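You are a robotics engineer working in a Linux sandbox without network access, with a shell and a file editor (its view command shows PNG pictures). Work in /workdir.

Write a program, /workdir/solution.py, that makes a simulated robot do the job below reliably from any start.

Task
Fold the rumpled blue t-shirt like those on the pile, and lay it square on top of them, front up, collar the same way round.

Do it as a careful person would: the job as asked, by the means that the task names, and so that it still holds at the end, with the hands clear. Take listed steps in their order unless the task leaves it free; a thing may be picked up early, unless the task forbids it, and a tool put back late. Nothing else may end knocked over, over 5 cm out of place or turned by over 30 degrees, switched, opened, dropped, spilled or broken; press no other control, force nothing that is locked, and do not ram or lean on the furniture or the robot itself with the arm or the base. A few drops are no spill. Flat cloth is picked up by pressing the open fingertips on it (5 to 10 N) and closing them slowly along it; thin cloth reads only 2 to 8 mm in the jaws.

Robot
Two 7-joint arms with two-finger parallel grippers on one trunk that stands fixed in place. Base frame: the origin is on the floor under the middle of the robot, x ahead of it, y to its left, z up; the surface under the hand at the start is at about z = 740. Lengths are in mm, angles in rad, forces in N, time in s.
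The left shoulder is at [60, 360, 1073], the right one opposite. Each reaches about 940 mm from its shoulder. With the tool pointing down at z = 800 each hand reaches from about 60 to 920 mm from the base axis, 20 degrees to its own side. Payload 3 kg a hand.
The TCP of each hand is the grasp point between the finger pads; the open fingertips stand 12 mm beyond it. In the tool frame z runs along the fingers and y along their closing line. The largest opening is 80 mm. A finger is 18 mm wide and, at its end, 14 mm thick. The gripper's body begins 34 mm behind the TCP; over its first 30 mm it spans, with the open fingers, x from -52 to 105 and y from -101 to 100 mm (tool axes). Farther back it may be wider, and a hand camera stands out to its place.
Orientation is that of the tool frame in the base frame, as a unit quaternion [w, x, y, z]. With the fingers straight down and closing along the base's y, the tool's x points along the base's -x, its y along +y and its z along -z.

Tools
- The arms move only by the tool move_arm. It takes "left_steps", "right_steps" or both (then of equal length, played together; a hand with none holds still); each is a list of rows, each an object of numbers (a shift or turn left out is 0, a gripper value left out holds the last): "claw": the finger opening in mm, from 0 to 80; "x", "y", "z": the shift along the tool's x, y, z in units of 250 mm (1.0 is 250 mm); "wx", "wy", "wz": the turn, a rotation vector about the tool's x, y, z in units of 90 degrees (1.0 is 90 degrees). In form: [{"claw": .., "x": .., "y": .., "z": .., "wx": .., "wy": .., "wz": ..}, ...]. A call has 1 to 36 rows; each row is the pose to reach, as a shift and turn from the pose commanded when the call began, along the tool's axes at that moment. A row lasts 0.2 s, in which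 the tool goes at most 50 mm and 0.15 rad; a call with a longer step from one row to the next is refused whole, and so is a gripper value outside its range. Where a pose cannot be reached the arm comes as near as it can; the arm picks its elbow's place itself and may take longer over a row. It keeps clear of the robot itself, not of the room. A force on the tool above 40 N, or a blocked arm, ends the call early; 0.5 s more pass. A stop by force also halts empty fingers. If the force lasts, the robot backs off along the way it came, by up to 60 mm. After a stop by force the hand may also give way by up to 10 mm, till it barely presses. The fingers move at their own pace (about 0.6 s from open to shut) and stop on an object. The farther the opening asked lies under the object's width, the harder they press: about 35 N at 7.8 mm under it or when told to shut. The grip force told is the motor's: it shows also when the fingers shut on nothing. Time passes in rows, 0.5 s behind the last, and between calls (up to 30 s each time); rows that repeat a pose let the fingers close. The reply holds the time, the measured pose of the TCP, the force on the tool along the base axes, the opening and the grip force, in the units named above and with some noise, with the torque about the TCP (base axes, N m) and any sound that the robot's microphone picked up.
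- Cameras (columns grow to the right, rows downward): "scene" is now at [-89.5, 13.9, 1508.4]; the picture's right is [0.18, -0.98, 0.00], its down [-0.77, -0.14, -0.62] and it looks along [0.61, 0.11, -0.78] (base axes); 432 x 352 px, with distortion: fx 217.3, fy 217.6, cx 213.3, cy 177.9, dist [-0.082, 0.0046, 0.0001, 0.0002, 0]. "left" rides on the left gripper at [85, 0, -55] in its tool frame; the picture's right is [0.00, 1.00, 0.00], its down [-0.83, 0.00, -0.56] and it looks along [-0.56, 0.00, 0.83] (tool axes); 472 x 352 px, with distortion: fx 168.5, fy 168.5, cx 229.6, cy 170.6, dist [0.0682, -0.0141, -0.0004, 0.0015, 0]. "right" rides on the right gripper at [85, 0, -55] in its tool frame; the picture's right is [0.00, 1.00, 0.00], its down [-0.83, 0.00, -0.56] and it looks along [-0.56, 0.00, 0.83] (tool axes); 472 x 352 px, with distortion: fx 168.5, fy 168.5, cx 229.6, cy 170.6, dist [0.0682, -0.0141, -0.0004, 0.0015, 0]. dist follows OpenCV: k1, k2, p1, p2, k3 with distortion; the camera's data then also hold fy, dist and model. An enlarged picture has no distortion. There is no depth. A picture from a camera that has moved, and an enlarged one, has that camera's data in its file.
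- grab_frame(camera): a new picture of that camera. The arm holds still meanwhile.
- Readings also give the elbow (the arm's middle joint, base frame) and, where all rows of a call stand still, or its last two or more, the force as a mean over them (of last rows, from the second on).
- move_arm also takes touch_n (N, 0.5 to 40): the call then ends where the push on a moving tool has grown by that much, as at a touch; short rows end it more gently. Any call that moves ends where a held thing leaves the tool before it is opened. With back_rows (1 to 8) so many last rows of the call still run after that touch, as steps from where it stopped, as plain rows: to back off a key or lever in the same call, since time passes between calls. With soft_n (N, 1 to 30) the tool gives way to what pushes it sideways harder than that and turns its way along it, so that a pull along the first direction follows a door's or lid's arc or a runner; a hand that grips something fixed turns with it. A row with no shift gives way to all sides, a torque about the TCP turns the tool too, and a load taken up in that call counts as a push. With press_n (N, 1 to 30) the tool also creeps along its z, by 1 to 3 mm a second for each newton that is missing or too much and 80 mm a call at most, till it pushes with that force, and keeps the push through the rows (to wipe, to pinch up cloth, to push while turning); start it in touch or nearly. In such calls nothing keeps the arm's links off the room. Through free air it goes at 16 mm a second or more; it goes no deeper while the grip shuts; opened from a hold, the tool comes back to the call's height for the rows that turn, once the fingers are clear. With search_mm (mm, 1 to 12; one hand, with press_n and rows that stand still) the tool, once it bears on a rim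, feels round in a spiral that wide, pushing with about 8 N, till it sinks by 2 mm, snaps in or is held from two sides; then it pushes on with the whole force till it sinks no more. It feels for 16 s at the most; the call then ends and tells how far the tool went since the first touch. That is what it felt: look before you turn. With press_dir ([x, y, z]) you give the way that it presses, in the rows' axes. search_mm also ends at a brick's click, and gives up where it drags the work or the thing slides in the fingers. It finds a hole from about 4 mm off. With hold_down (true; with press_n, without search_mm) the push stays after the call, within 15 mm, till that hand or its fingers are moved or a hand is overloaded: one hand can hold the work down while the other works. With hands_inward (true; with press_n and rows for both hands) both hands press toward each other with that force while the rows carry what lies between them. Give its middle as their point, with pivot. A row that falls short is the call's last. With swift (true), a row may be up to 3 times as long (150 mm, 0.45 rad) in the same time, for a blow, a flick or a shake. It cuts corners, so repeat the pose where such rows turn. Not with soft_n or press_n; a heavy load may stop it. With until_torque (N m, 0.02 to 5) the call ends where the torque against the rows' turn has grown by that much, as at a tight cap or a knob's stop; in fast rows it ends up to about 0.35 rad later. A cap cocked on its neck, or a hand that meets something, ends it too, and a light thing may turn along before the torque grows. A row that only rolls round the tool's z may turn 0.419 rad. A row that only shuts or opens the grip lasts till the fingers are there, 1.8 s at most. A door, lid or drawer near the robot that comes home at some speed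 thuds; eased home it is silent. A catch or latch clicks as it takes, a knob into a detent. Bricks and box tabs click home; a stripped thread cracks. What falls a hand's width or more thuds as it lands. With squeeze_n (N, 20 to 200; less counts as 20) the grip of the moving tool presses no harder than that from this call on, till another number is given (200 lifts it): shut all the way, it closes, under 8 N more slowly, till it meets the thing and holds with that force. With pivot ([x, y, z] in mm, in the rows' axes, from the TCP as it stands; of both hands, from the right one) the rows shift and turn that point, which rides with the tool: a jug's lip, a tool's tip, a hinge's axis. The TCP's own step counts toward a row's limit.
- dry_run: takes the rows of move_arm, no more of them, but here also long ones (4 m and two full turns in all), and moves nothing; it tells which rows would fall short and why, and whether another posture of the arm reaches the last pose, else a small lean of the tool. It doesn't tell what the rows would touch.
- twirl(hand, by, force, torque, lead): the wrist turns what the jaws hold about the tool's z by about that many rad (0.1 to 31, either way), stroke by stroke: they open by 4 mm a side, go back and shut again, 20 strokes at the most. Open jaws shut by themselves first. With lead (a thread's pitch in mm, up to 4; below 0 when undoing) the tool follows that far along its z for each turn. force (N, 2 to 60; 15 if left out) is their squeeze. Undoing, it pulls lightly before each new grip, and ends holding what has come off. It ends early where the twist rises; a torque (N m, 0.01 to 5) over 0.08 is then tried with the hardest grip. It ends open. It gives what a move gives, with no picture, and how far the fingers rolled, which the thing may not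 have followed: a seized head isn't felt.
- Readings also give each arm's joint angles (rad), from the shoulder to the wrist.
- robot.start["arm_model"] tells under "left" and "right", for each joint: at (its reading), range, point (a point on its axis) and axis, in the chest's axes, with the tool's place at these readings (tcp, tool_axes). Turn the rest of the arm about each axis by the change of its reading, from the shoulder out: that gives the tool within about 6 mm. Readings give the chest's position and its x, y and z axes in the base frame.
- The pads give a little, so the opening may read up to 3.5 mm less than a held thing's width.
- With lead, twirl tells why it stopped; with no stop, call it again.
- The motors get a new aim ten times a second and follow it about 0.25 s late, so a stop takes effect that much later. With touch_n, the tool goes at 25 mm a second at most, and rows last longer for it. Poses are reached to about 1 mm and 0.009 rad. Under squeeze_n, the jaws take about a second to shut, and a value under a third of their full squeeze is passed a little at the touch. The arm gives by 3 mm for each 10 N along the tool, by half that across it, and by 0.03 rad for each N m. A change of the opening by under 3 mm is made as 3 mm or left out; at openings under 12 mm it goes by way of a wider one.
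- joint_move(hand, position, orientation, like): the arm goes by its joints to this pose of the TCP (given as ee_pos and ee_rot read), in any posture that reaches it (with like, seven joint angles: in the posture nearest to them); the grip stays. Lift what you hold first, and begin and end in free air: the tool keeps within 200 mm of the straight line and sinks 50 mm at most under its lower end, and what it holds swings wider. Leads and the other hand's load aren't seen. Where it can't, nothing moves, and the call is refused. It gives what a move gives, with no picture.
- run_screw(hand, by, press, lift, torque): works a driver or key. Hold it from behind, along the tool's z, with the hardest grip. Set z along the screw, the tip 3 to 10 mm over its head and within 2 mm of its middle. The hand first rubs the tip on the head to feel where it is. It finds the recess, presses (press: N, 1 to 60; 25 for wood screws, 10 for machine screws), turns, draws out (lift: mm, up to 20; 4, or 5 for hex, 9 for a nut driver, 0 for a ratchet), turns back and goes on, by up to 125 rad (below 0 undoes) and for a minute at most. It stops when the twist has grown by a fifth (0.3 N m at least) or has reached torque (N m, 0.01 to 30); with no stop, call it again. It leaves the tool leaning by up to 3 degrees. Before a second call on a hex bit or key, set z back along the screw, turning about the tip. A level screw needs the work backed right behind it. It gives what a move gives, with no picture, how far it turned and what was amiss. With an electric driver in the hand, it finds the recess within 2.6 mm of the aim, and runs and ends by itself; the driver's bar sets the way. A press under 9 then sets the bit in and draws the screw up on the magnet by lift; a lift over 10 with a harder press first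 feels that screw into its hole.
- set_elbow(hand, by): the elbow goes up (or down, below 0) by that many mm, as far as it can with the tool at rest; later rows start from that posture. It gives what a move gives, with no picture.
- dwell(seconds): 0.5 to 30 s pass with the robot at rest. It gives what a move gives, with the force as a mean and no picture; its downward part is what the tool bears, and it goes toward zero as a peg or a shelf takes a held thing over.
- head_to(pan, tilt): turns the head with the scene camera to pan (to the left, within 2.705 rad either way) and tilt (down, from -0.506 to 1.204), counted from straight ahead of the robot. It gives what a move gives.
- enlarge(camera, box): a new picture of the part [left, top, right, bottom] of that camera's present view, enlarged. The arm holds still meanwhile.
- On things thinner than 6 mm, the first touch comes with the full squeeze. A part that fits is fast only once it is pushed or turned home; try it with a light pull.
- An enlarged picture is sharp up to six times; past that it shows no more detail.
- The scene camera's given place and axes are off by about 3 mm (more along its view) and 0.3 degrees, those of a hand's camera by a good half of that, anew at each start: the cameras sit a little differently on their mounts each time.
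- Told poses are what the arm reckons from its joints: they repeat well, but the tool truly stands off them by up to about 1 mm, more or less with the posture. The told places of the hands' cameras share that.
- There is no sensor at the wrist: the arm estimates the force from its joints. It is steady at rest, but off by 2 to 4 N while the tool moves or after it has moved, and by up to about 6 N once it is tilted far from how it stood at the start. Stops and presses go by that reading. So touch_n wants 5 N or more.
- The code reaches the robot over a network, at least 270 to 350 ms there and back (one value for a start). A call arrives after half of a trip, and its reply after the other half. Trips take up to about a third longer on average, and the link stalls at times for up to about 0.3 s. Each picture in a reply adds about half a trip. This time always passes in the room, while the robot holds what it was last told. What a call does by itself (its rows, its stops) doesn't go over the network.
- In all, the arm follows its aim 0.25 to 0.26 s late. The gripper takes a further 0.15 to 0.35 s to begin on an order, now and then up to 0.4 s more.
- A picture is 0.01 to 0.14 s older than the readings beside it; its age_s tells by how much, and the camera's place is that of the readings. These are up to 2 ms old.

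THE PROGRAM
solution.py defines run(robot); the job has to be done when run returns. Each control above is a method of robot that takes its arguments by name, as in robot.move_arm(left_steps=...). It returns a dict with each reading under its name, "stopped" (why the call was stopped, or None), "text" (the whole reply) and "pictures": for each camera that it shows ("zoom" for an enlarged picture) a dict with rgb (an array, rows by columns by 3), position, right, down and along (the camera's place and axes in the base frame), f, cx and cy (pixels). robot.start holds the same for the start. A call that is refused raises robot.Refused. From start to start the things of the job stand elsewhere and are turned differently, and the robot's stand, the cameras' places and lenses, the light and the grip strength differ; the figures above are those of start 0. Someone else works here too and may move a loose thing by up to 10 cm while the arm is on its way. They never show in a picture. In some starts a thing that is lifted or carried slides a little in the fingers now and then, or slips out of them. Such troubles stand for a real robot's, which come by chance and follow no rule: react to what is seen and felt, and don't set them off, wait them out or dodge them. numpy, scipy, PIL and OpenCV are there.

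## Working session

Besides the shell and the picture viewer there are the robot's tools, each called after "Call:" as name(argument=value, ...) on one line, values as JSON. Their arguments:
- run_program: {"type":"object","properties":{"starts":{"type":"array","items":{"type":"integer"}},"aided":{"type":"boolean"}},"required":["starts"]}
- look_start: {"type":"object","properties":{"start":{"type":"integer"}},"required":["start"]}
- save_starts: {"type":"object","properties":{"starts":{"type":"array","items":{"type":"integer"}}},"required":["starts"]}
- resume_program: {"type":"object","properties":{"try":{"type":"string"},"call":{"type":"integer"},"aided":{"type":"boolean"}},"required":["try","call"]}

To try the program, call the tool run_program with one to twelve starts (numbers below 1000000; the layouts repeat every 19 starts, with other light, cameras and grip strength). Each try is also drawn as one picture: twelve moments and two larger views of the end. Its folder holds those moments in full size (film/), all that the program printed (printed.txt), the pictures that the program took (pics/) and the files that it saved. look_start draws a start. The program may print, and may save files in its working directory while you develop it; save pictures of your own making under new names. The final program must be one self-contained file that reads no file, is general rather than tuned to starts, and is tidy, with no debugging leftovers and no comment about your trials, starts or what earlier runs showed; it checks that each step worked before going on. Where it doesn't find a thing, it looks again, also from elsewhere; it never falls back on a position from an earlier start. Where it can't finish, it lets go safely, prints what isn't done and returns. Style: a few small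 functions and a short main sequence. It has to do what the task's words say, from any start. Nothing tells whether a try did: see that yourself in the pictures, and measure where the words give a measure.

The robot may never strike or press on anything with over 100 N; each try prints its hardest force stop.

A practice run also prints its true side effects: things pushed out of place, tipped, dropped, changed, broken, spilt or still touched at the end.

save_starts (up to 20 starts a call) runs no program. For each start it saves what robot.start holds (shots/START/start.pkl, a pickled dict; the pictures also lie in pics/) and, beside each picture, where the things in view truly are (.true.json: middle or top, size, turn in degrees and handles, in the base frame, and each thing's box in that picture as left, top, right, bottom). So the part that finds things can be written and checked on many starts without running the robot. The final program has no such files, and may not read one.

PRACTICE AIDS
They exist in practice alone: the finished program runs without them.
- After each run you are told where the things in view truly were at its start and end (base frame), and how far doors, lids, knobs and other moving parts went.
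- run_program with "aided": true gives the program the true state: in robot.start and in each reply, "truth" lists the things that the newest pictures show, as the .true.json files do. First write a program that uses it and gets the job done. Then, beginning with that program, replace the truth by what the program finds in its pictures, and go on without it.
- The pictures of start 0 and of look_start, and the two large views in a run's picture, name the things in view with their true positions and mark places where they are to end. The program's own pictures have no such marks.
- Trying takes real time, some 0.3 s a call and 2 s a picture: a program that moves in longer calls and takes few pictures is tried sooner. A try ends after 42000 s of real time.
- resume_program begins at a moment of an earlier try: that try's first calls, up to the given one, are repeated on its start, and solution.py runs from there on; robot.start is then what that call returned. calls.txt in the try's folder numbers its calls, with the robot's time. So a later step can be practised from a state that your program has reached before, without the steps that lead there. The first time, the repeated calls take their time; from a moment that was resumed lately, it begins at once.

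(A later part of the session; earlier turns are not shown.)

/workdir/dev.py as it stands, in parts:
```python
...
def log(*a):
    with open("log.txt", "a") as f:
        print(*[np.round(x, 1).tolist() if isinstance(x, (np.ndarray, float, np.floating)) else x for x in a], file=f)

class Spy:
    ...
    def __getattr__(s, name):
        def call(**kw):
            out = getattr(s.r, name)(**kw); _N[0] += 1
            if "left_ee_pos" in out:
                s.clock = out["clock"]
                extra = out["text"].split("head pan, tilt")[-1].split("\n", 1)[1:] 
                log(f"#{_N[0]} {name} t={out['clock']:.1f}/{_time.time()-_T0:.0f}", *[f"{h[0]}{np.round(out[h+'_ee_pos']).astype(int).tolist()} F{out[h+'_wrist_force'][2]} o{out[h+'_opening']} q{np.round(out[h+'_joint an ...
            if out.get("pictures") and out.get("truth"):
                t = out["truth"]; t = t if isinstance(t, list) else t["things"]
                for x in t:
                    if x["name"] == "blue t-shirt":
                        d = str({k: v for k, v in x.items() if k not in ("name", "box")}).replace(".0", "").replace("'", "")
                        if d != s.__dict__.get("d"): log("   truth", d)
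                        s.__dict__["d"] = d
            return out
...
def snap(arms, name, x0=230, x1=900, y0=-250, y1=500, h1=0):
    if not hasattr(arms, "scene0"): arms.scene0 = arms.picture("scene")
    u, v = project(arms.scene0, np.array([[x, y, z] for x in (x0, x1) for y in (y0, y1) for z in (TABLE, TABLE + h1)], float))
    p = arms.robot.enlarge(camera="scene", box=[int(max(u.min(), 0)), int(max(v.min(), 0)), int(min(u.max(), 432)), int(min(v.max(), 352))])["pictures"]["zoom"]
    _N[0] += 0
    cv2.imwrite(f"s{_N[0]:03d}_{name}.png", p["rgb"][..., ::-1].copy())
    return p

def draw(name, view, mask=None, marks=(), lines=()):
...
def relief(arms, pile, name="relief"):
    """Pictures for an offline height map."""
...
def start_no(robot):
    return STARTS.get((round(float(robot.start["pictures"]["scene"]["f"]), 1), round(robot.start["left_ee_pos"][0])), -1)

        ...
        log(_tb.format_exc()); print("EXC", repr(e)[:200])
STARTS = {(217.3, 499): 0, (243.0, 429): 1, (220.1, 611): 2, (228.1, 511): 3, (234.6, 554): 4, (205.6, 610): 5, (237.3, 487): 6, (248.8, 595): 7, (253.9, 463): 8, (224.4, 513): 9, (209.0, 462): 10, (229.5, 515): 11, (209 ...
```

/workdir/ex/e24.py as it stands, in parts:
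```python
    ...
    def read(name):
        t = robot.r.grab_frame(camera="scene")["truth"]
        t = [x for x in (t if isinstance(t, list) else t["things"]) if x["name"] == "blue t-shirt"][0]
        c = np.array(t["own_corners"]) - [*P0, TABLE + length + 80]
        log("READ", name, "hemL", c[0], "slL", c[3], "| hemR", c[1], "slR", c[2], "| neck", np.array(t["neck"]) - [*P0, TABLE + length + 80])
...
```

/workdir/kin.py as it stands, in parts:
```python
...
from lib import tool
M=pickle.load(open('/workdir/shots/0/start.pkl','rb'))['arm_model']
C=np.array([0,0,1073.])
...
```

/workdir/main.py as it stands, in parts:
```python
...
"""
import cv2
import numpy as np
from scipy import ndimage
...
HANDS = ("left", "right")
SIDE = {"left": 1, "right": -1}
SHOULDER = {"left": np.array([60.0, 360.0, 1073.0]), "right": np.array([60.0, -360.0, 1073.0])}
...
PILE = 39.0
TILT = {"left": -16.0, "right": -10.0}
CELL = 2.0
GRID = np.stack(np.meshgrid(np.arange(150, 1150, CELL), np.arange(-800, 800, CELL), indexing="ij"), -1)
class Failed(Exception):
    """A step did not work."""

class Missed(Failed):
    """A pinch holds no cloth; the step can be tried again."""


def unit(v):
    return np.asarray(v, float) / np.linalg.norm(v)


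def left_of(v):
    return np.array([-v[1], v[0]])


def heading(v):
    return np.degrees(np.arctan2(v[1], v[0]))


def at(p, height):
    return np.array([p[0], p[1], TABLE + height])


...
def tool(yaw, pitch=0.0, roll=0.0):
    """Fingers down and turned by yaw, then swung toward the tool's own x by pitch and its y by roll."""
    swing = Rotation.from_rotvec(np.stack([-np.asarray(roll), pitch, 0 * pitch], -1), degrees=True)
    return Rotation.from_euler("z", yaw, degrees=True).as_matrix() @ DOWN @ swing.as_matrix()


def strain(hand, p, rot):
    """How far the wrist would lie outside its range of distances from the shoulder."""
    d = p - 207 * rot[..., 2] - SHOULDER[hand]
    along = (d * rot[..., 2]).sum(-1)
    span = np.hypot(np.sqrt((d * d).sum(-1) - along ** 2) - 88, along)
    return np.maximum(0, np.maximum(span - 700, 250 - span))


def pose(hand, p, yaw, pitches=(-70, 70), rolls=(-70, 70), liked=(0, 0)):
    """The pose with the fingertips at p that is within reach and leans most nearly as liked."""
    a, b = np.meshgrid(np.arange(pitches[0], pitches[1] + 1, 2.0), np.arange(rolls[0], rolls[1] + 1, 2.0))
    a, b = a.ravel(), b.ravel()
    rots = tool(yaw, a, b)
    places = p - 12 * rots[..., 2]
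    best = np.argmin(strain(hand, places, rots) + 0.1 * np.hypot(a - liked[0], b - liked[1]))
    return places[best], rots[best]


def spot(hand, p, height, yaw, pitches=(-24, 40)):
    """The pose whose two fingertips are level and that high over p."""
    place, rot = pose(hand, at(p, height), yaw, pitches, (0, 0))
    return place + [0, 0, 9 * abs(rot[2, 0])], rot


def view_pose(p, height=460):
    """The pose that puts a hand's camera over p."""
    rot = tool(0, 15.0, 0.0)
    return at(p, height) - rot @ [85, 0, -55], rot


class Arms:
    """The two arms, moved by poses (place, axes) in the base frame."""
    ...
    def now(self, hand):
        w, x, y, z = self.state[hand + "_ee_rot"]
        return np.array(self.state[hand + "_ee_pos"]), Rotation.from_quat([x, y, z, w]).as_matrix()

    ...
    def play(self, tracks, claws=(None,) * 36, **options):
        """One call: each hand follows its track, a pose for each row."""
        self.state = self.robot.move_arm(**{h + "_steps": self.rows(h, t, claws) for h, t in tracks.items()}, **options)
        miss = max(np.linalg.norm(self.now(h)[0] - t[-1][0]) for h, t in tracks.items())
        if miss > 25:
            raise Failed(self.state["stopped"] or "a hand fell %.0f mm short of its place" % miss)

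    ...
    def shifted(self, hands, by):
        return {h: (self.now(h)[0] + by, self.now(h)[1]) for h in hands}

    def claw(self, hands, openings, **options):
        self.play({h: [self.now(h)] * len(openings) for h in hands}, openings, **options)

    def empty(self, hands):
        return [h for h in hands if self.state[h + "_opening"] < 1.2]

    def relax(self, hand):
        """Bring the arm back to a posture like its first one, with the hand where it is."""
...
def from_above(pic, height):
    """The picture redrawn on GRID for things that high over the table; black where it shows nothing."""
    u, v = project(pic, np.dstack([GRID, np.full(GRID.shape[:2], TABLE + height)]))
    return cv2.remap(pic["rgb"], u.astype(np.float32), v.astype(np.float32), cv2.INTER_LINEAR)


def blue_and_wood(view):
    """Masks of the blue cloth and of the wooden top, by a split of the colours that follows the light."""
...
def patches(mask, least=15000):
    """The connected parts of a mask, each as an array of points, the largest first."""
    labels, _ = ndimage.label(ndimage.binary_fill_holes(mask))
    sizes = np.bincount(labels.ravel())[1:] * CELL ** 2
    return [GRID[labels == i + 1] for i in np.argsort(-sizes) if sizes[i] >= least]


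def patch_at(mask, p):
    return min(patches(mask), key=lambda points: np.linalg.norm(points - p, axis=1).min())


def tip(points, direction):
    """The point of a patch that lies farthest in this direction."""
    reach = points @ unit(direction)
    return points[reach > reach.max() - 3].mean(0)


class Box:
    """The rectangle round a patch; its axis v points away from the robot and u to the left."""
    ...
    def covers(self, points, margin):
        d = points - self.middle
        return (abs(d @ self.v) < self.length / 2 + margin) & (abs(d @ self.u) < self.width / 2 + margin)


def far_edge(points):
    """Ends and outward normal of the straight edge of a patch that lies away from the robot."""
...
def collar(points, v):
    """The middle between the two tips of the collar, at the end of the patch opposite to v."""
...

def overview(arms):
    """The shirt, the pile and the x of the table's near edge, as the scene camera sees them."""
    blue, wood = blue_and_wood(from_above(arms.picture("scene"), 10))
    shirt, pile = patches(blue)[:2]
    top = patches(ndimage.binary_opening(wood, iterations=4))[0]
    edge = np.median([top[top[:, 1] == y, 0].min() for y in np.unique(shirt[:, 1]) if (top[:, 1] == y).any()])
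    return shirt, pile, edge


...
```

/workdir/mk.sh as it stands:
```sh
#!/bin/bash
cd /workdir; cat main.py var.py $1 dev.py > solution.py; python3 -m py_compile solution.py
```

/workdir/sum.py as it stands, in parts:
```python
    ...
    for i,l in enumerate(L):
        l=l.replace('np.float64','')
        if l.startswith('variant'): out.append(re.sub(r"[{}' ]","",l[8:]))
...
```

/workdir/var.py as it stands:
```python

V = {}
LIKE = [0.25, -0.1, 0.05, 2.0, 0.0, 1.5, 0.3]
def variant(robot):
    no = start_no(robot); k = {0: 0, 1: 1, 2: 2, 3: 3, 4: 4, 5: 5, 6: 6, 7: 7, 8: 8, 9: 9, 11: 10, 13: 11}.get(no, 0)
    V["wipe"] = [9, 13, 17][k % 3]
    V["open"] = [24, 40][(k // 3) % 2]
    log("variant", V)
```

```bash
cd /workdir && cp main.py ex/main_v22.py && python3 - <<'EOF'
s=open('main.py').read()
head=s[:s.index('def overview(arms):')]
head=head.replace('''np.hypot(a - liked[0], b - liked[1]))''','''np.hypot(weight * (a - liked[0]), b - liked[1]))''').replace("rolls=(-70, 70), liked=(0, 0)):","rolls=(-70, 70), liked=(0, 0), weight=1):")
head=head.replace('''class Missed(Failed):
    """A pinch holds no cloth; the step can be tried again."""''','''class Missed(Failed):
    """A step did not work, but can be tried again."""''')
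head=head.replace('''    def empty(self, hands):
        return [h for h in hands if self.state[h + "_opening"] < 1.2]
''','''    def holds(self, hand, least=1.2):
        return least <= self.state[hand + "_opening"] < 15

    def check_hold(self, error, least=1.2):
        for h in HANDS:
            if not self.holds(h, least):
                raise error("the %s hand does not hold the cloth" % h)
''')
head=head.replace('''def patch_at(mask, p):
    return min(patches(mask), key=lambda points: np.linalg.norm(points - p, axis=1).min())
''','''def patch_at(mask, p):
    found = patches(mask)
    if not found:
        raise Missed("no cloth is seen where it should be")
    return min(found, key=lambda points: np.linalg.norm(points - p, axis=1).min())
''')
tail='''class Scene:
    """What was last seen: the shirt's patch, the pile's box and the x of the table's near edge."""

    def __init__(self, arms):
        self.arms, self.shirt, self.centre, self.pile, self.edge = arms, None, None, None, None

    def overview(self):
        """Find everything with the scene camera; the head is turned other ways until both things show."""
        self.arms.go({h: view_pose(np.array([500, SIDE[h] * 250])) for h in HANDS})
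        for turn in (None, (0, 0.9), (-0.4, 0.9), (0.4, 0.9), (0, 0.65)):
            if turn:
                self.arms.state = self.arms.robot.head_to(pan=turn[0], tilt=turn[1])
            blue, wood = blue_and_wood(from_above(self.arms.picture("scene"), 10))
            found, tops = patches(blue), patches(ndimage.binary_opening(wood, iterations=4))
            boxes = [box for box in map(Box, found[1:]) if 300 < box.length < 460 and 230 < box.width < 370]
            if boxes and tops:
                self.shirt, self.pile, top = found[0], boxes[0], tops[0]
                self.centre = np.array([self.shirt[:, 0].min() + 150, self.shirt[:, 1].mean()])
                self.edge = np.median([top[abs(top[:, 1] - y) < 20, 0].min() for y in self.centre[1] + np.arange(-200, 201, 50)])
                log("overview", turn, self.centre, self.pile.middle, self.pile.length, self.pile.width, self.edge)  #D
                return
        raise Failed("the shirt and the pile are not both to be seen")

    def survey(self):
        """See the shirt closely, each half with the hand above it; follow it if it lies elsewhere."""
        for _ in range(3):
            self.arms.go({h: view_pose(self.centre + [0, SIDE[h] * 200]) for h in HANDS}, rest=1)
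            for h in HANDS:
                self.arms.relax(h)
            views = [from_above(self.arms.picture(h), 10) for h in HANDS]
            mask = np.where(GRID[..., 1] > self.centre[1], *[blue_and_wood(view)[0] for view in views])
            self.view = np.where((GRID[..., 1] > self.centre[1])[..., None], *views); self.mask = mask  #D
            self.shirt = patch_at(mask & ~self.pile.covers(GRID, 8), self.centre)
            centre = np.array([self.shirt[:, 0].min() + 160, self.shirt[:, 1].mean()])
            if abs(centre[0] - self.centre[0]) < 45 and abs(centre[1] - self.centre[1]) < 90:
                break
            log("RECENTRE", self.centre, centre)  #D
            self.centre = centre
        return self.shirt

    def look_at_pile(self, height, name="pile"):
        """The box round the pile and what lies on it, seen from straight above."""
        self.arms.go({"right": view_pose(self.pile.middle - [20, 0])}, rest=1)
        view = from_above(self.arms.picture("right"), height)
        draw(name, view, blue_and_wood(view)[0])  #D
        return Box(patch_at(blue_and_wood(view)[0], self.pile.middle))

    def check_unmoved(self, places):
        """With the hands over their places, see that the shirt still lies there as surveyed."""
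        known = np.zeros(GRID.shape[:2], bool)
        known[tuple(np.round((self.shirt - GRID[0, 0]) / CELL).astype(int).T)] = True
        inside, outside = ndimage.binary_erosion(known, iterations=8), ~ndimage.binary_dilation(known, iterations=10)
        for h, p in places.items():
            view = from_above(self.arms.picture(h), 8)
            blue, wood = blue_and_wood(view)
            near = (np.linalg.norm(GRID - p, axis=-1) < 90) & ~self.pile.covers(GRID, 30)
            wrong = (near & (inside & wood | outside & blue)).sum() * CELL ** 2
            log("wrong", h, (near & inside & wood).sum() * 4, (near & outside & blue).sum() * 4, (near & inside & blue).sum() * 4, (near & outside & wood).sum() * 4)  #D
            if wrong > 1e9:
                raise Missed("the shirt has moved")


# ---------------------------------------------------------------- handling cloth

def pinch(arms, scene, grips, opening, thick):
    """Press the open fingertips on the cloth and shut them; grips holds (place, yaw, pitch bounds) by hand."""
    above = [{h: spot(h, p, z, yaw, pitch) for h, (p, yaw, pitch) in grips.items()} for z in (110, 50, thick + 5)]
    arms.go(above[0], claw=opening, rest=1)
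    scene.check_unmoved({h: grip[0] for h, grip in grips.items()})
    arms.go(*above[1:], step=25)
    arms.claw(HANDS, [opening] * 4 + [0, 0], press_n=7)
    if arms.state["stopped"]:
        arms.claw(HANDS, [0] * 3)
    arms.check_hold(Missed)


def clamp(arms, scene, pins, v):
    """Take all layers of an edge: one finger pins the cloth, the other comes along the table against v."""
    def closing(height, opening, pitch):
        station = {}
        for h in HANDS:
            roll = min(np.degrees(np.arcsin(8 / (opening + 14))), 18)
            rot = tool(heading(v) - SIDE[h] * 90, pitch[h], -SIDE[h] * roll)
            station[h] = at(pins[h], height) + SIDE[h] * opening / 2 * rot[:, 1] - 12 * rot[:, 2], rot
        return station

    pitch = {h: min(np.arange(TILT[h], -19, -2), key=lambda a: strain(h, *closing(8, 8, dict.fromkeys(HANDS, a))[h])) for h in HANDS}
    arms.go(closing(120, 62, pitch), claw=62, rest=1)
    scene.check_unmoved(pins)
    arms.go(closing(55, 62, pitch), closing(13, 62, pitch), step=25)
    openings = [62] * 5 + [56, 50, 44, 37, 31, 25, 19, 12, 6, 0, 0, 0]
    arms.play({h: [closing(13, max(o, 8), pitch)[h] for o in openings] for h in HANDS}, openings, press_n=9)
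    if max(arms.state[h + "_opening"] for h in HANDS) > 12:
        arms.claw(HANDS, [0] * 3)
    arms.check_hold(Missed, 5.5)


def let_go(arms, opening=35):
    arms.claw(HANDS, [opening] * 2)
    arms.go({h: (arms.now(h)[0] - 60 * arms.now(h)[1][:, 2], arms.now(h)[1]) for h in HANDS}, step=30)


def pat(arms, places, height, yaw, opening):
    """Bring the fingertips straight down to that height at one set of places after the other."""
    for places_now in places:
        over, close, down = [{h: spot(h, p, height + z, yaw) for h, p in places_now.items()} for z in (45, 8, 0)]
        arms.go(over, over, close, down, down, over, claw=opening, step=48)


# ---------------------------------------------------------------- the steps

def spread_and_fold_hem(arms, scene, extra):
    """Hang the shirt by its hem, lay it out on its front with the collar near, and fold the hem back."""
    scene.overview()
    shirt, edge = scene.survey(), scene.edge
    corners = {h: tip(shirt, (-1, SIDE[h])) for h in HANDS}
    draw("start", scene.view, scene.mask, corners.values())  #D
    u = unit(corners["left"] - corners["right"])
    v, hem = -left_of(u), (corners["left"] + corners["right"]) / 2
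    log("hem", np.linalg.norm(corners["left"] - corners["right"]), heading(v))  #D
    pinch(arms, scene, {h: (corners[h] + (11 + extra) * unit(v - SIDE[h] * u), heading(v) + SIDE[h] * 45, (-24, 40)) for h in HANDS}, 40, 3)
    lane = max(scene.pile.middle[1] + scene.pile.width / 2 + 325, 40)

    def held(x, z, y=lane):
        return {h: pose(h, at((x, y + SIDE[h] * 225), z), SIDE[h] * 45, (-60, 60), (-60, 60)) for h in HANDS}

    arms.go(arms.shifted(HANDS, [20, 0, 50]))
    arms.check_hold(Missed)
    arms.go(held(hem[0] + 150, 290, (hem[1] + lane) / 2), held(hem[0] + 120, 680), held(edge - 25, 680), rest=2)
    arms.go(held(edge - 15, 548), held(edge + 285, 408), held(edge + 530, 250))
    arms.check_hold(Failed)
    laid = patch_at(blue_and_wood(from_above(arms.picture("scene"), 3))[0] & (GRID[..., 0] > edge - 10), (edge + 120, lane))
    neck = laid[abs(laid[:, 1] - lane) < 120, 0].min()
    log("edge", edge, "neck", neck - edge)  #D
    arms.go(held(edge + 420, 258), held(neck + 244, 168), held(neck + 126, 48), held(neck + 110, 13), step=35)
    let_go(arms)
    scene.centre = np.array([neck + 170, lane])


def fold_side(arms, scene, extra, side):
    """Fold one side and its sleeve onto the shirt's back."""
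    shirt = scene.survey()
    ends, v = far_edge(shirt)
    s, other = SIDE[side], HANDS[side == "left"]
    out = s * left_of(v)
    line = collar(shirt, v) + 141 * out
    log(side, "length", np.ptp(shirt @ v), "v", heading(v), "neck", collar(shirt, v), "ends", [(ends[h] - collar(shirt, v)) @ left_of(v) for h in HANDS], "out", np.array([((shirt - collar(shirt, v)) @ left_of(v) * k).max() for k in (1, -1)]))  #D
    sleeve = tip(shirt, out - 0.3 * v)
    grips = {side: (ends[side] - (10 + extra) * out - 18 * v, 0, (-24, 40)),
             other: (sleeve - (14 + extra) * unit(out - 0.7 * v), s * 50, (-24, -20))}
    while strain(other, *spot(other, grips[other][0], 3, heading(v) + s * 50, (-24, -20))) > 12:
        grips[other][0][:] += 3 * unit(-out - 0.4 * v)
    draw("side", scene.view, scene.mask, [g[0] for g in grips.values()] + [sleeve], [(line - 400 * v, line + 400 * v)])  #D

    def swung(angle):
        station = {}
        for h, (p, yaw, pitches) in grips.items():
            radius, part = (p - line) @ out, angle / np.pi
            place = p - out * (radius - (radius - (30 if h == side else 14) * part) * np.cos(angle)) - 3 * part * v
            station[h] = spot(h, place, 3 + 0.8 * radius * np.sin(angle) + 18 * part, heading(v) + yaw * np.cos(angle), pitches)
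        return station

    aside = spot(other, np.array([sleeve[0], line[1] - s * 200]), 200, heading(v) + s * 50, (-24, -20))
    arms.go({side: spot(side, grips[side][0], 150, heading(v)), other: aside})
    pinch(arms, scene, {h: (p, heading(v) + yaw, pitches) for h, (p, yaw, pitches) in grips.items()}, 42, 6)
    arms.go(*map(swung, np.linspace(0, np.pi, 9)[1:]))
    let_go(arms)
    arms.go({h: pose(h, arms.now(h)[0] + [0, SIDE[h] * 110, 110], 0) for h in HANDS})


def stack(arms, scene, extra):
    """Lift the packet by its folded end, set its collar on the pile and lay it down toward the robot."""
    shirt = scene.survey()
    ends, v = far_edge(shirt)
    if V["crease"]:  #D
        pat(arms, [{h: collar(shirt, v) + a * v + SIDE[h] * 122 * left_of(v) for h in HANDS} for a in range(70, 340, 38)], 6, heading(v), 3)  #D
        shirt = scene.survey()  #D
        ends, v = far_edge(shirt)  #D
    draw("package", scene.view, scene.mask, ends.values()); b = Box(shirt); log("package", b.length, b.width, np.linalg.norm(ends["left"] - ends["right"]), "edges", [[round(s * (s * (shirt - collar(shirt, v)) @ left_of(v))[abs((shirt - collar(shirt, v)) @ v - a) < 4].max()) for a in (70, 130, 200, 270, 330)] for s in (1, -1)])  #D
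    pile = scene.pile = scene.look_at_pile(28)
    log("pile", pile.middle, heading(pile.v), pile.length, pile.width)  #D
    pins = {h: ends[h] - SIDE[h] * 42 * left_of(v) - (40 + extra) * v for h in HANDS}
    grip, half = (pins["left"] + pins["right"]) / 2, np.linalg.norm(pins["left"] - pins["right"]) / 2 + 3
    length, skew = (grip - collar(shirt, v)) @ v, (collar(shirt, v) - grip) @ left_of(v)

    def held(p, z, v, lean=0, rolls=(-70, 70)):
        return {h: pose(h, at(p + SIDE[h] * half * left_of(v), z), heading(v) - SIDE[h] * 90, (-70, TILT[h]), rolls, (TILT[h], SIDE[h] * lean), V["w"]) for h in HANDS}

    clamp(arms, scene, pins, v)
    lift = held(grip - 15 * v, 70, v, -20), held(grip - 110 * v, 250, v, -10), held(np.array([520, grip[1] - 40]), length + 90, v)
    v, hang = pile.v, PILE + length + 20
    far = pile.middle + 166 * v + (3 - skew) * left_of(v)
    while strain("left", *held(far, hang, v)["left"]) > 12:
        far += 2 * unit(SHOULDER["left"][:2] - far)
    near = pile.middle + (46 - 181) * v
    log("length", length, "skew", skew, "far", far - pile.middle)  #D
    arms.go(*lift, held(far - 70 * v, hang + 40, v, 10))
    arms.go(held(far, hang + 12, v, 20), step=25, rest=2)
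    arms.check_hold(Failed)
    arms.picture("scene")  #D
    path = [(far + (near - far) * x / 300, hang - (hang - PILE - 22) * z / 330) for x, z in ((15, 17), (57, 57), (150, 150), (215, 222), (262, 295), (280, 326), (300, 330))]
    arms.go(*[held(p, z, v, 20) for p, z in path[:3]], *[held(p, z, v, 0, (0, 0)) for p, z in path[3:]], step=25)
    arms.claw(HANDS, [24] * 2)
    arms.go(*[held(near - x * v, PILE + 20, v, 0, (0, 0)) for x in (6, 50)], step=12)
    arms.go(held(near - 50 * v, PILE + 70, v, 0, (0, 0)), held(near + 50 * v, PILE + 150, v), held(near + 130 * v, 340, v))
    arms.go({"left": view_pose(np.array([450, 250])), "right": view_pose(pile.middle)})


def pat_smooth(arms, scene, extra):
    """Pat down the wave at the folded end and the bulges over the sleeves, and check the outline."""
    pile = scene.pile
    relief(arms, pile, "relief_a")  #D
    spots = [(-118, b) for b in (0, 88, -88)] + [(-160, -88), (-160, 88)] + [(a, 82) for a in range(-70, 120, 45)] + [(a, -82) for a in range(110, -80, -45)]
    pat(arms, [{"right": pile.middle + a * pile.v + b * pile.u} for a, b in spots], PILE + 12, heading(pile.v), 33)
    done = scene.look_at_pile(45, "done")
    log("done", done.middle - pile.middle, done.length, done.width)  #D
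    snap(arms, "done", pile.middle[0] - 220, pile.middle[0] + 220, pile.middle[1] - 180, pile.middle[1] + 180, 60)  #D
    relief(arms, pile, "relief_b")  #D


def attempt(step, arms, scene):
    """Do a step; after a miss it looks anew and takes a little more cloth."""
    for extra in (0, 4, 8):
        try:
            return step(arms, scene, extra)
        except Missed as miss:
            log("MISSED", miss)  #D
            reason = miss
            let_go(arms)
    raise reason


def main(robot):
    arms = Arms(robot)
    scene = Scene(arms)
    variant(robot)  #D
    for step in (spread_and_fold_hem, *[partial(fold_side, side=side) for side in V["order"]], stack, pat_smooth):
        attempt(step, arms, scene)
'''
head=head.replace("import cv2\n","from functools import partial\n\nimport cv2\n")
open('main.py','w').write(head+tail)
import pickle,glob,os,re
S={}
for d in glob.glob('shots/*'):
    st=pickle.load(open(d+'/start.pkl','rb')); S[(round(float(st['pictures']['scene']['f']),1),round(st['left_ee_pos'][0]))]=int(os.path.basename(d))
d=open('dev.py').read(); d=re.sub(r'STARTS = \{.*\}','STARTS = '+repr(S),d); open('dev.py','w').write(d)
open('var.py','w').write('''
V = {}
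LIKE = [0.25, -0.1, 0.05, 2.0, 0.0, 1.5, 0.3]
def variant(robot):
    no = start_no(robot); k = (no // 19 - 1) % 4
    V["w"] = [1, 4, 4, 4][k]
    V["order"] = HANDS if k == 2 else HANDS[::-1]
    V["crease"] = k == 3
    log("variant", V)
''')
EOF
./mk.sh; cat > tmp/t1.py <<'EOF'
import sys,pickle,glob,os; sys.path.insert(0,'/workdir'); os.chdir('/workdir/tmp')
import numpy as np, solution as S
S.log=lambda *a: print(*[np.round(x,0) if isinstance(x,(np.ndarray,float)) else x for x in a])
class A:
    def go(s,*a,**k): pass
    def picture(s,c): return s.pic
for d in sorted(glob.glob('/workdir/shots/*'),key=lambda d:int(os.path.basename(d))):
    a=A(); a.pic=pickle.load(open(d+'/start.pkl','rb'))['pictures']['scene']; print(os.path.basename(d),end=' ')
    try: S.Scene(a).overview()
    except Exception as e: print('ERR',repr(e))
EOF
python3 tmp/t1.py
```

```text
0 overview None [468.  72.] [ 538. -396.] 372.0 308.0 296.0
1 overview None [426. 137.] [ 480. -337.] 368.0 302.0 248.0
2 overview None [560. 117.] [ 597. -385.] 374.0 306.0 354.0
3 overview None [448.   8.] [ 484. -488.] 368.0 308.0 252.0
4 overview None [432.  42.] [ 478. -440.] 368.0 308.0 244.0
5 overview None [428.  47.] [ 488. -440.] 370.0 310.0 250.0
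6 overview None [426. 104.] [ 486. -394.] 372.0 308.0 254.0
7 overview None [444.  43.] [ 485. -434.] 366.0 306.0 252.0
8 overview None [438.  94.] [ 484. -384.] 370.0 306.0 250.0
9 overview None [446.  79.] [ 478. -383.] 368.0 302.0 248.0
10 overview None [566.  83.] [ 585. -383.] 368.0 304.0 348.0
11 overview None [428. -46.] [ 492. -498.] 376.0 312.0 254.0
12 overview None [464. -23.] [ 479. -490.] 366.0 308.0 248.0
13 overview None [498. -21.] [ 525. -489.] 368.0 308.0 294.0
14 overview None [434. 156.] [ 489. -349.] 374.0 306.0 254.0
15 overview None [498.  42.] [ 531. -440.] 369.0 306.0 296.0
16 overview None [438.  68.] [ 482. -447.] 372.0 310.0 248.0
17 overview None [440.  -9.] [ 482. -491.] 365.0 310.0 246.0
18 overview None [448.  25.] [ 484. -438.] 372.0 308.0 254.0
19 overview None [472.  67.] [ 540. -405.] 376.0 310.0 302.0
20 overview None [426. 132.] [ 479. -342.] 366.0 304.0 248.0
22 overview None [452.  11.] [ 490. -486.] 372.0 308.0 254.0
24 overview None [424.  41.] [ 483. -441.] 366.0 306.0 250.0
32 overview None [500. -19.] [ 527. -487.] 366.0 306.0 296.0
39 overview None [432. 138.] [ 488. -341.] 372.0 306.0 248.0
41 overview None [450.   2.] [ 486. -495.] 372.0 312.0 246.0
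43 overview None [428.  43.] [ 486. -442.] 371.0 310.0 252.0
51 overview None [506. -20.] [ 539. -492.] 370.0 308.0 300.0
58 overview None [430. 136.] [ 483. -340.] 370.0 304.0 252.0
60 overview None [444.   3.] [ 481. -494.] 374.0 308.0 248.0
62 overview None [428.  43.] [ 489. -444.] 374.0 308.0 250.0
70 overview None [504. -16.] [ 537. -485.] 366.0 308.0 304.0
77 overview None [426. 134.] [ 480. -341.] 368.0 304.0 248.0
79 overview None [444.   1.] [ 479. -492.] 366.0 308.0 248.0
81 overview None [430.  45.] [ 486. -438.] 368.0 304.0 254.0
89 overview None [514. -17.] [ 549. -489.] 374.0 310.0 312.0
```

Call:
run_program(starts=[22,41,60,79,24,43,62,81,32,51,70,89], aided=true)

```text
start 22: the program ran to its end; ended at 211 s after 99 calls; force stops 0; side effects: none; picture: runs/027_start22/film.png
truly, at the start (base frame, mm): blue t-shirt middle [563.0, 4.0, 751.0], its own corners (two of the hem, then the upper outer ends) [[337.0, 253.0, 742.0], [305.0, -187.0, 741.0], [681.0, -265.0, 763.0], [726.0, 224.0, 741.0]], the middle of its top edge [720.0, -23.0, 742.0], 56% lying open; folded blue t-shirt middle [474.0, -484.0, 769.0], turned -89.0 degrees; folded blue t-shirt middle [491.0, -479.0, 749.0], turned -91.0 degrees
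truly, at the end (base frame, mm): blue t-shirt middle [452.0, -486.0, 792.0], its own corners (two of the hem, then the upper outer ends) [[507.0, -441.0, 781.0], [545.0, -533.0, 795.0], [474.0, -524.0, 784.0], [460.0, -440.0, 780.0]], the middle of its top edge [649.0, -487.0, 781.0], 28% lying open; folded blue t-shirt middle [474.0, -484.0, 769.0], turned -89.0 degrees; folded blue t-shirt middle [491.0, -479.0, 749.0], turned -91.0 degrees

start 41: the program ran to its end; ended at 197 s after 100 calls; force stops 0; side effects: none; picture: runs/027_start41/film.png
truly, at the start (base frame, mm): blue t-shirt middle [563.0, 4.0, 751.0], its own corners (two of the hem, then the upper outer ends) [[337.0, 253.0, 742.0], [305.0, -187.0, 741.0], [681.0, -265.0, 763.0], [726.0, 224.0, 741.0]], the middle of its top edge [720.0, -23.0, 742.0], 56% lying open; folded blue t-shirt middle [474.0, -484.0, 769.0], turned -89.0 degrees; folded blue t-shirt middle [491.0, -479.0, 749.0], turned -91.0 degrees
truly, at the end (base frame, mm): blue t-shirt middle [458.0, -490.0, 792.0], its own corners (two of the hem, then the upper outer ends) [[546.0, -435.0, 781.0], [560.0, -559.0, 793.0], [513.0, -553.0, 780.0], [497.0, -444.0, 783.0]], the middle of its top edge [647.0, -490.0, 781.0], 28% lying open; folded blue t-shirt middle [474.0, -484.0, 769.0], turned -89.0 degrees; folded blue t-shirt middle [491.0, -479.0, 749.0], turned -91.0 degrees

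start 60: the program ran to its end; ended at 197 s after 99 calls; force stops 0; side effects: none; picture: runs/027_start60/film.png
truly, at the start (base frame, mm): blue t-shirt middle [563.0, 4.0, 751.0], its own corners (two of the hem, then the upper outer ends) [[337.0, 253.0, 742.0], [305.0, -187.0, 741.0], [681.0, -265.0, 763.0], [726.0, 224.0, 741.0]], the middle of its top edge [720.0, -23.0, 742.0], 56% lying open; folded blue t-shirt middle [474.0, -484.0, 769.0], turned -89.0 degrees; folded blue t-shirt middle [491.0, -479.0, 749.0], turned -91.0 degrees
truly, at the end (base frame, mm): blue t-shirt middle [453.0, -483.0, 792.0], its own corners (two of the hem, then the upper outer ends) [[525.0, -429.0, 781.0], [533.0, -564.0, 801.0], [483.0, -531.0, 780.0], [508.0, -442.0, 783.0]], the middle of its top edge [642.0, -487.0, 781.0], 28% lying open; folded blue t-shirt middle [474.0, -484.0, 769.0], turned -89.0 degrees; folded blue t-shirt middle [491.0, -479.0, 749.0], turned -91.0 degrees

start 79: the program ran to its end; ended at 226 s after 111 calls; force stops 0; side effects: none; picture: runs/027_start79/film.png
truly, at the start (base frame, mm): blue t-shirt middle [563.0, 4.0, 751.0], its own corners (two of the hem, then the upper outer ends) [[337.0, 253.0, 742.0], [305.0, -187.0, 741.0], [681.0, -265.0, 763.0], [726.0, 224.0, 741.0]], the middle of its top edge [720.0, -23.0, 742.0], 56% lying open; folded blue t-shirt middle [474.0, -484.0, 769.0], turned -89.0 degrees; folded blue t-shirt middle [491.0, -479.0, 749.0], turned -91.0 degrees
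truly, at the end (base frame, mm): blue t-shirt middle [449.0, -486.0, 792.0], its own corners (two of the hem, then the upper outer ends) [[507.0, -425.0, 781.0], [562.0, -559.0, 790.0], [491.0, -561.0, 780.0], [463.0, -386.0, 780.0]], the middle of its top edge [643.0, -486.0, 781.0], 29% lying open; folded blue t-shirt middle [474.0, -484.0, 769.0], turned -89.0 degrees; folded blue t-shirt middle [491.0, -479.0, 749.0], turned -91.0 degrees

start 24: the program ran to its end; ended at 201 s after 98 calls; force stops 0; side effects: none; picture: runs/027_start24/film.png
truly, at the start (base frame, mm): blue t-shirt middle [536.0, 43.0, 751.0], its own corners (two of the hem, then the upper outer ends) [[287.0, 271.0, 742.0], [296.0, -171.0, 741.0], [677.0, -214.0, 763.0], [678.0, 277.0, 741.0]], the middle of its top edge [694.0, 31.0, 742.0], 56% lying open; folded blue t-shirt middle [474.0, -434.0, 769.0], turned -89.0 degrees; folded blue t-shirt middle [491.0, -429.0, 749.0], turned -91.0 degrees
truly, at the end (base frame, mm): blue t-shirt middle [440.0, -427.0, 792.0], its own corners (two of the hem, then the upper outer ends) [[507.0, -357.0, 785.0], [519.0, -504.0, 806.0], [515.0, -479.0, 780.0], [492.0, -376.0, 781.0]], the middle of its top edge [632.0, -432.0, 781.0], 29% lying open; folded blue t-shirt middle [474.0, -434.0, 769.0], turned -89.0 degrees; folded blue t-shirt middle [491.0, -429.0, 749.0], turned -91.0 degrees

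start 43: the program ran to its end; ended at 210 s after 100 calls; force stops 0; side effects: none; picture: runs/027_start43/film.png
truly, at the start (base frame, mm): blue t-shirt middle [536.0, 43.0, 751.0], its own corners (two of the hem, then the upper outer ends) [[287.0, 271.0, 742.0], [296.0, -171.0, 741.0], [677.0, -214.0, 763.0], [678.0, 277.0, 741.0]], the middle of its top edge [694.0, 31.0, 742.0], 56% lying open; folded blue t-shirt middle [474.0, -434.0, 769.0], turned -89.0 degrees; folded blue t-shirt middle [491.0, -429.0, 749.0], turned -91.0 degrees
truly, at the end (base frame, mm): blue t-shirt middle [459.0, -428.0, 791.0], its own corners (two of the hem, then the upper outer ends) [[510.0, -388.0, 781.0], [566.0, -512.0, 781.0], [499.0, -458.0, 782.0], [498.0, -379.0, 780.0]], the middle of its top edge [652.0, -431.0, 781.0], 30% lying open; folded blue t-shirt middle [474.0, -434.0, 769.0], turned -89.0 degrees; folded blue t-shirt middle [491.0, -429.0, 749.0], turned -91.0 degrees

start 62: the program ran to its end; ended at 203 s after 99 calls; force stops 0; side effects: none; picture: runs/027_start62/film.png
truly, at the start (base frame, mm): blue t-shirt middle [536.0, 43.0, 751.0], its own corners (two of the hem, then the upper outer ends) [[287.0, 271.0, 742.0], [296.0, -171.0, 741.0], [677.0, -214.0, 763.0], [678.0, 277.0, 741.0]], the middle of its top edge [694.0, 31.0, 742.0], 56% lying open; folded blue t-shirt middle [474.0, -434.0, 769.0], turned -89.0 degrees; folded blue t-shirt middle [491.0, -429.0, 749.0], turned -91.0 degrees
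truly, at the end (base frame, mm): blue t-shirt middle [461.0, -434.0, 791.0], its own corners (two of the hem, then the upper outer ends) [[498.0, -360.0, 782.0], [547.0, -494.0, 790.0], [499.0, -481.0, 780.0], [505.0, -390.0, 780.0]], the middle of its top edge [655.0, -428.0, 781.0], 29% lying open; folded blue t-shirt middle [473.0, -434.0, 769.0], turned -89.0 degrees; folded blue t-shirt middle [491.0, -429.0, 749.0], turned -91.0 degrees

start 81: the program ran to its end; ended at 222 s after 109 calls; force stops 0; side effects: none; picture: runs/027_start81/film.png
truly, at the start (base frame, mm): blue t-shirt middle [536.0, 43.0, 751.0], its own corners (two of the hem, then the upper outer ends) [[287.0, 271.0, 742.0], [296.0, -171.0, 741.0], [677.0, -214.0, 763.0], [678.0, 277.0, 741.0]], the middle of its top edge [694.0, 31.0, 742.0], 56% lying open; folded blue t-shirt middle [474.0, -434.0, 769.0], turned -89.0 degrees; folded blue t-shirt middle [491.0, -429.0, 749.0], turned -91.0 degrees
truly, at the end (base frame, mm): blue t-shirt middle [449.0, -441.0, 791.0], its own corners (two of the hem, then the upper outer ends) [[466.0, -372.0, 790.0], [552.0, -507.0, 785.0], [535.0, -526.0, 780.0], [474.0, -310.0, 780.0]], the middle of its top edge [639.0, -428.0, 781.0], 30% lying open; folded blue t-shirt middle [474.0, -434.0, 769.0], turned -89.0 degrees; folded blue t-shirt middle [491.0, -429.0, 749.0], turned -91.0 degrees

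start 32: the program ran to its end; ended at 207 s after 99 calls; force stops 0; side effects: none; picture: runs/027_start32/film.png
truly, at the start (base frame, mm): blue t-shirt middle [622.0, -20.0, 751.0], its own corners (two of the hem, then the upper outer ends) [[361.0, 193.0, 742.0], [395.0, -247.0, 741.0], [778.0, -268.0, 763.0], [750.0, 222.0, 741.0]], the middle of its top edge [781.0, -23.0, 742.0], 56% lying open; folded blue t-shirt middle [524.0, -484.0, 769.0], turned -89.0 degrees; folded blue t-shirt middle [541.0, -479.0, 749.0], turned -91.0 degrees
truly, at the end (base frame, mm): blue t-shirt middle [497.0, -475.0, 791.0], its own corners (two of the hem, then the upper outer ends) [[555.0, -459.0, 781.0], [573.0, -516.0, 781.0], [518.0, -488.0, 780.0], [507.0, -385.0, 780.0]], the middle of its top edge [691.0, -478.0, 781.0], 28% lying open; folded blue t-shirt middle [524.0, -484.0, 769.0], turned -89.0 degrees; folded blue t-shirt middle [541.0, -479.0, 749.0], turned -91.0 degrees

start 51: the program ran to its end; ended at 199 s after 99 calls; force stops 0; side effects: none; picture: runs/027_start51/film.png
truly, at the start (base frame, mm): blue t-shirt middle [622.0, -20.0, 751.0], its own corners (two of the hem, then the upper outer ends) [[361.0, 193.0, 742.0], [395.0, -247.0, 741.0], [778.0, -268.0, 763.0], [750.0, 222.0, 741.0]], the middle of its top edge [781.0, -23.0, 742.0], 56% lying open; folded blue t-shirt middle [524.0, -484.0, 769.0], turned -89.0 degrees; folded blue t-shirt middle [541.0, -479.0, 749.0], turned -91.0 degrees
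truly, at the end (base frame, mm): blue t-shirt middle [504.0, -475.0, 791.0], its own corners (two of the hem, then the upper outer ends) [[570.0, -412.0, 781.0], [604.0, -523.0, 787.0], [531.0, -545.0, 780.0], [499.0, -421.0, 780.0]], the middle of its top edge [694.0, -473.0, 781.0], 29% lying open; folded blue t-shirt middle [524.0, -484.0, 769.0], turned -89.0 degrees; folded blue t-shirt middle [541.0, -479.0, 749.0], turned -91.0 degrees

start 70: the program ran to its end; ended at 193 s after 99 calls; force stops 0; side effects: none; picture: runs/027_start70/film.png
truly, at the start (base frame, mm): blue t-shirt middle [622.0, -20.0, 751.0], its own corners (two of the hem, then the upper outer ends) [[361.0, 193.0, 742.0], [395.0, -247.0, 741.0], [778.0, -268.0, 763.0], [750.0, 221.0, 741.0]], the middle of its top edge [781.0, -23.0, 742.0], 56% lying open; folded blue t-shirt middle [524.0, -484.0, 769.0], turned -89.0 degrees; folded blue t-shirt middle [541.0, -479.0, 749.0], turned -91.0 degrees
truly, at the end (base frame, mm): blue t-shirt middle [487.0, -475.0, 792.0], its own corners (two of the hem, then the upper outer ends) [[546.0, -422.0, 785.0], [589.0, -528.0, 782.0], [525.0, -479.0, 780.0], [541.0, -462.0, 781.0]], the middle of its top edge [675.0, -467.0, 781.0], 28% lying open; folded blue t-shirt middle [524.0, -484.0, 769.0], turned -89.0 degrees; folded blue t-shirt middle [541.0, -479.0, 749.0], turned -91.0 degrees

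start 89: the program ran to its end; ended at 235 s after 110 calls; force stops 0; side effects: none; picture: runs/027_start89/film.png
truly, at the start (base frame, mm): blue t-shirt middle [622.0, -20.0, 751.0], its own corners (two of the hem, then the upper outer ends) [[361.0, 193.0, 742.0], [395.0, -247.0, 741.0], [778.0, -268.0, 763.0], [750.0, 222.0, 741.0]], the middle of its top edge [781.0, -23.0, 742.0], 56% lying open; folded blue t-shirt middle [524.0, -484.0, 769.0], turned -89.0 degrees; folded blue t-shirt middle [541.0, -479.0, 749.0], turned -91.0 degrees
truly, at the end (base frame, mm): blue t-shirt middle [509.0, -480.0, 792.0], its own corners (two of the hem, then the upper outer ends) [[583.0, -409.0, 781.0], [589.0, -526.0, 798.0], [560.0, -555.0, 780.0], [554.0, -402.0, 780.0]], the middle of its top edge [693.0, -483.0, 782.0], 28% lying open; folded blue t-shirt middle [524.0, -484.0, 769.0], turned -89.0 degrees; folded blue t-shirt middle [541.0, -479.0, 749.0], turned -91.0 degrees
```

```bash
cd /workdir && python3 sum.py 027 | cut -c1-300; python3 relief.py 027 4 0.75; grep -h wrong runs/027*/log.txt | awk '{print $3+$4, $3, $4, $5, $6}' | sort -n | tail -8;  grep -hE '^(hem|RECENTRE|right|left) ' runs/027_start{22,62,70}/log.txt | sed 's/np.float64//g' | cut -c1-200
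```

```text
22: w:1,order:(right,left),crease:False P 375 294 277 edges [[147,149,147,147,145],[-144,-142,-144,-142,-136]] o8.3/7.5 skew -4.1 far [165.8,10.2] done [4.6, 1.3] 372.1 294.1 
     necks [657,-478,800][649,-487,781] sleeves [474,-524,784][460,-440,780] top_z: 815
24: w:1,order:(right,left),crease:False P 380 296 282 edges [[141,149,156,157,158],[-137,-135,-139,-136,-130]] o7.6/7.2 skew -14.6 far [165.7,20.5] done [-12.3, 6.4] 368.3 305.0 
     necks [648,-435,793][632,-432,781] sleeves [515,-479,780][492,-376,781] top_z: 822
32: w:1,order:(right,left),crease:False P 376 293 270 edges [[143,145,146,145,145],[-145,-146,-142,-137,-130]] o6.8/8.5 skew -7.3 far [155.0,27.7] done [2.7, 11.8] 371.9 303.1 
     necks [690,-468,798][691,-478,781] sleeves [518,-488,780][507,-385,780] top_z: 814
41: w:4,order:(right,left),crease:False P 380 286 260 edges [[139,140,139,134,129],[-143,-146,-147,-142,-135]] o8.0/7.2 skew 3.1 far [164.8,5.8] done [4.5, 0.0] 365.6 309.7 
     necks [667,-481,805][647,-490,781] sleeves [513,-553,780][497,-444,783] top_z: 817
43: w:4,order:(right,left),crease:False P 378 296 282 edges [[141,142,145,146,146],[-138,-142,-149,-148,-142]] o7.5/7.7 skew -2.0 far [166.0,5.0] done [2.0, 4.0] 374.0 308.0 
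     necks [671,-426,802][652,-431,781] sleeves [499,-458,782][498,-379,780] top_z: 816
51: w:4,order:(right,left),crease:False P 373 295 280 edges [[145,146,150,151,148],[-139,-143,-144,-141,-136]] o8.4/6.7 skew -5.5 far [156.1,25.5] done [1.7, 12.5] 369.0 302.1 
     necks [699,-457,797][694,-473,781] sleeves [531,-545,780][499,-421,780] top_z: 814
60: w:4,order:(left,right),crease:False P 378 292 273 edges [[147,150,149,148,141],[-135,-140,-141,-138,-135]] o7.9/7.3 skew -3.7 far [165.8,9.8] done [0.0, 10.7] 360.3 312.8 
     necks [681,-478,802][642,-487,781] sleeves [483,-531,780][508,-442,783] top_z: 819
62: w:4,order:(left,right),crease:False P 369 287 263 edges [[142,142,140,136,132],[-141,-143,-141,-138,-133]] o7.0/8.5 skew 0.6 far [165.9,5.4] done [9.8, 7.2] 374.4 316.1 
     necks [667,-430,786][655,-428,781] sleeves [499,-481,780][505,-390,780] top_z: 812
70: w:4,order:(left,right),crease:False P 376 287 270 edges [[138,138,137,133,131],[-144,-146,-149,-147,-143]] o8.0/7.6 skew 5.9 far [148.1,25.2] done [-13.2, 10.9] 369.5 299.9 
     necks [698,-455,806][675,-467,781] sleeves [525,-479,780][541,-462,781] top_z: 818
79: w:4,order:(right,left),crease:True P 374 304 274 edges [[148,147,146,145,139],[-156,-153,-152,-147,-141]] o8.1/7.0 skew 0.3 far [165.9,7.0] done [0.5, 2.9] 372.0 308.0 
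     necks [667,-484,800][643,-486,781] sleeves [491,-561,780][463,-386,780] top_z: 824
81: w:4,order:(right,left),crease:True P 375 307 287 edges [[147,146,146,145,142],[-158,-159,-158,-158,-151]] o7.1/8.4 skew 4.8 far [166.0,0.9] done [0.1, -7.7] 367.2 336.3 
     necks [652,-426,796][639,-428,781] sleeves [535,-526,780][474,-310,780] top_z: 817
89: w:4,order:(right,left),crease:True P 384 322 290 edges [[162,165,163,160,157],[-156,-153,-151,-146,-141]] o8.3/8.3 skew -8.2 far [157.5,23.7] done [10.3, 7.5] 370.2 307.7 
     necks [710,-470,799][693,-483,782] sleeves [560,-555,780][554,-402,780] top_z: 818
22 far-7 near-1 L+1 R-2 | h 30 sd 6.7 max 44 steep 13%
22 far-5 near-2 L+6 R+1 | h 24 sd 6.2 max 35 steep 6%
24 far-22 near+10 L+9 R+0 | h 32 sd 12.4 max 62 steep 24%
24 far-23 near+13 L+11 R+2 | h 25 sd 8.6 max 44 steep 16%
32 far-10 near+1 L+20 R-6 | h 28 sd 7.1 max 44 steep 13%
32 far-5 near+1 L+20 R-3 | h 24 sd 5.8 max 35 steep 5%
41 far-3 near-4 L+8 R+3 | h 30 sd 9.8 max 46 steep 20%
41 far+4 near-7 L+9 R+6 | h 25 sd 8.0 max 38 steep 10%
43 far+6 near-2 L+12 R-0 | h 27 sd 8.4 max 48 steep 12%
43 far+6 near-2 L+13 R+1 | h 22 sd 6.6 max 36 steep 5%
51 far-11 near-4 L+25 R-2 | h 25 sd 8.5 max 42 steep 18%
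51 far-12 near-4 L+25 R+1 | h 20 sd 7.2 max 32 steep 11%
60 far-6 near-5 L+18 R-2 | h 30 sd 9.2 max 47 steep 17%
60 far-7 near-6 L+19 R+2 | h 24 sd 7.9 max 40 steep 10%
62 far+1 near-8 L+21 R-6 | h 29 sd 9.8 max 47 steep 11%
62 far+1 near-8 L+23 R-4 | h 25 sd 8.2 max 36 steep 6%
70 far-18 near+6 L+15 R-4 | h 31 sd 10.3 max 58 steep 20%
70 far-21 near+9 L+15 R-2 | h 25 sd 7.5 max 41 steep 9%
79 far-6 near+3 L+1 R+3 | h 29 sd 11.4 max 48 steep 18%
79 far-5 near+3 L+5 R+6 | h 25 sd 9.9 max 42 steep 13%
81 far+5 near+7 L+6 R+17 | h 27 sd 11.2 max 48 steep 22%
81 far+5 near+7 L+11 R+18 | h 23 sd 8.8 max 36 steep 13%
89 far+5 near-20 L+16 R+1 | h 29 sd 10.8 max 53 steep 19%
89 far+2 near-13 L+16 R+5 | h 23 sd 8.6 max 40 steep 9%
0 0 0 7192 11668
0 0 0 7232 11448
0 0 0 7236 11552
0 0 0 7528 11212
0 0 0 7600 9160
0 0 0 7612 3524
0 0 0 7724 11140
112 112 0 7212 11532
hem 427.8 -2.6
right length 378.7 v -1.1 neck [277.0, 55.5] ends [(243.69302569008178), (-248.88373346677625)] out [295.0, 303.0]
left length 379.2 v -1.2 neck [277.0, 55.0] ends [(240.32689763077315), (-140.11323876442157)] out [295.6, 148.4]
hem 423.1 1.4
left length 369.9 v -0.2 neck [294.3, 59.3] ends [(229.827841500951), (-256.145106473645)] out [283.1, 309.0]
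right length 372.0 v -1.4 neck [293.0, 60.0] ends [(134.0982057772409), (-248.1733543288352)] out [145.4, 307.6]
hem 427.2 5.8
left length 378.0 v -0.1 neck [326.0, 52.5] ends [(235.97305118575036), (-252.05564160283993)] out [287.7, 306.3]
right length 377.7 v -0.6 neck [327.0, 53.5] ends [(135.8734456701523), (-250.01291224231483)] out [141.0, 306.4]
```

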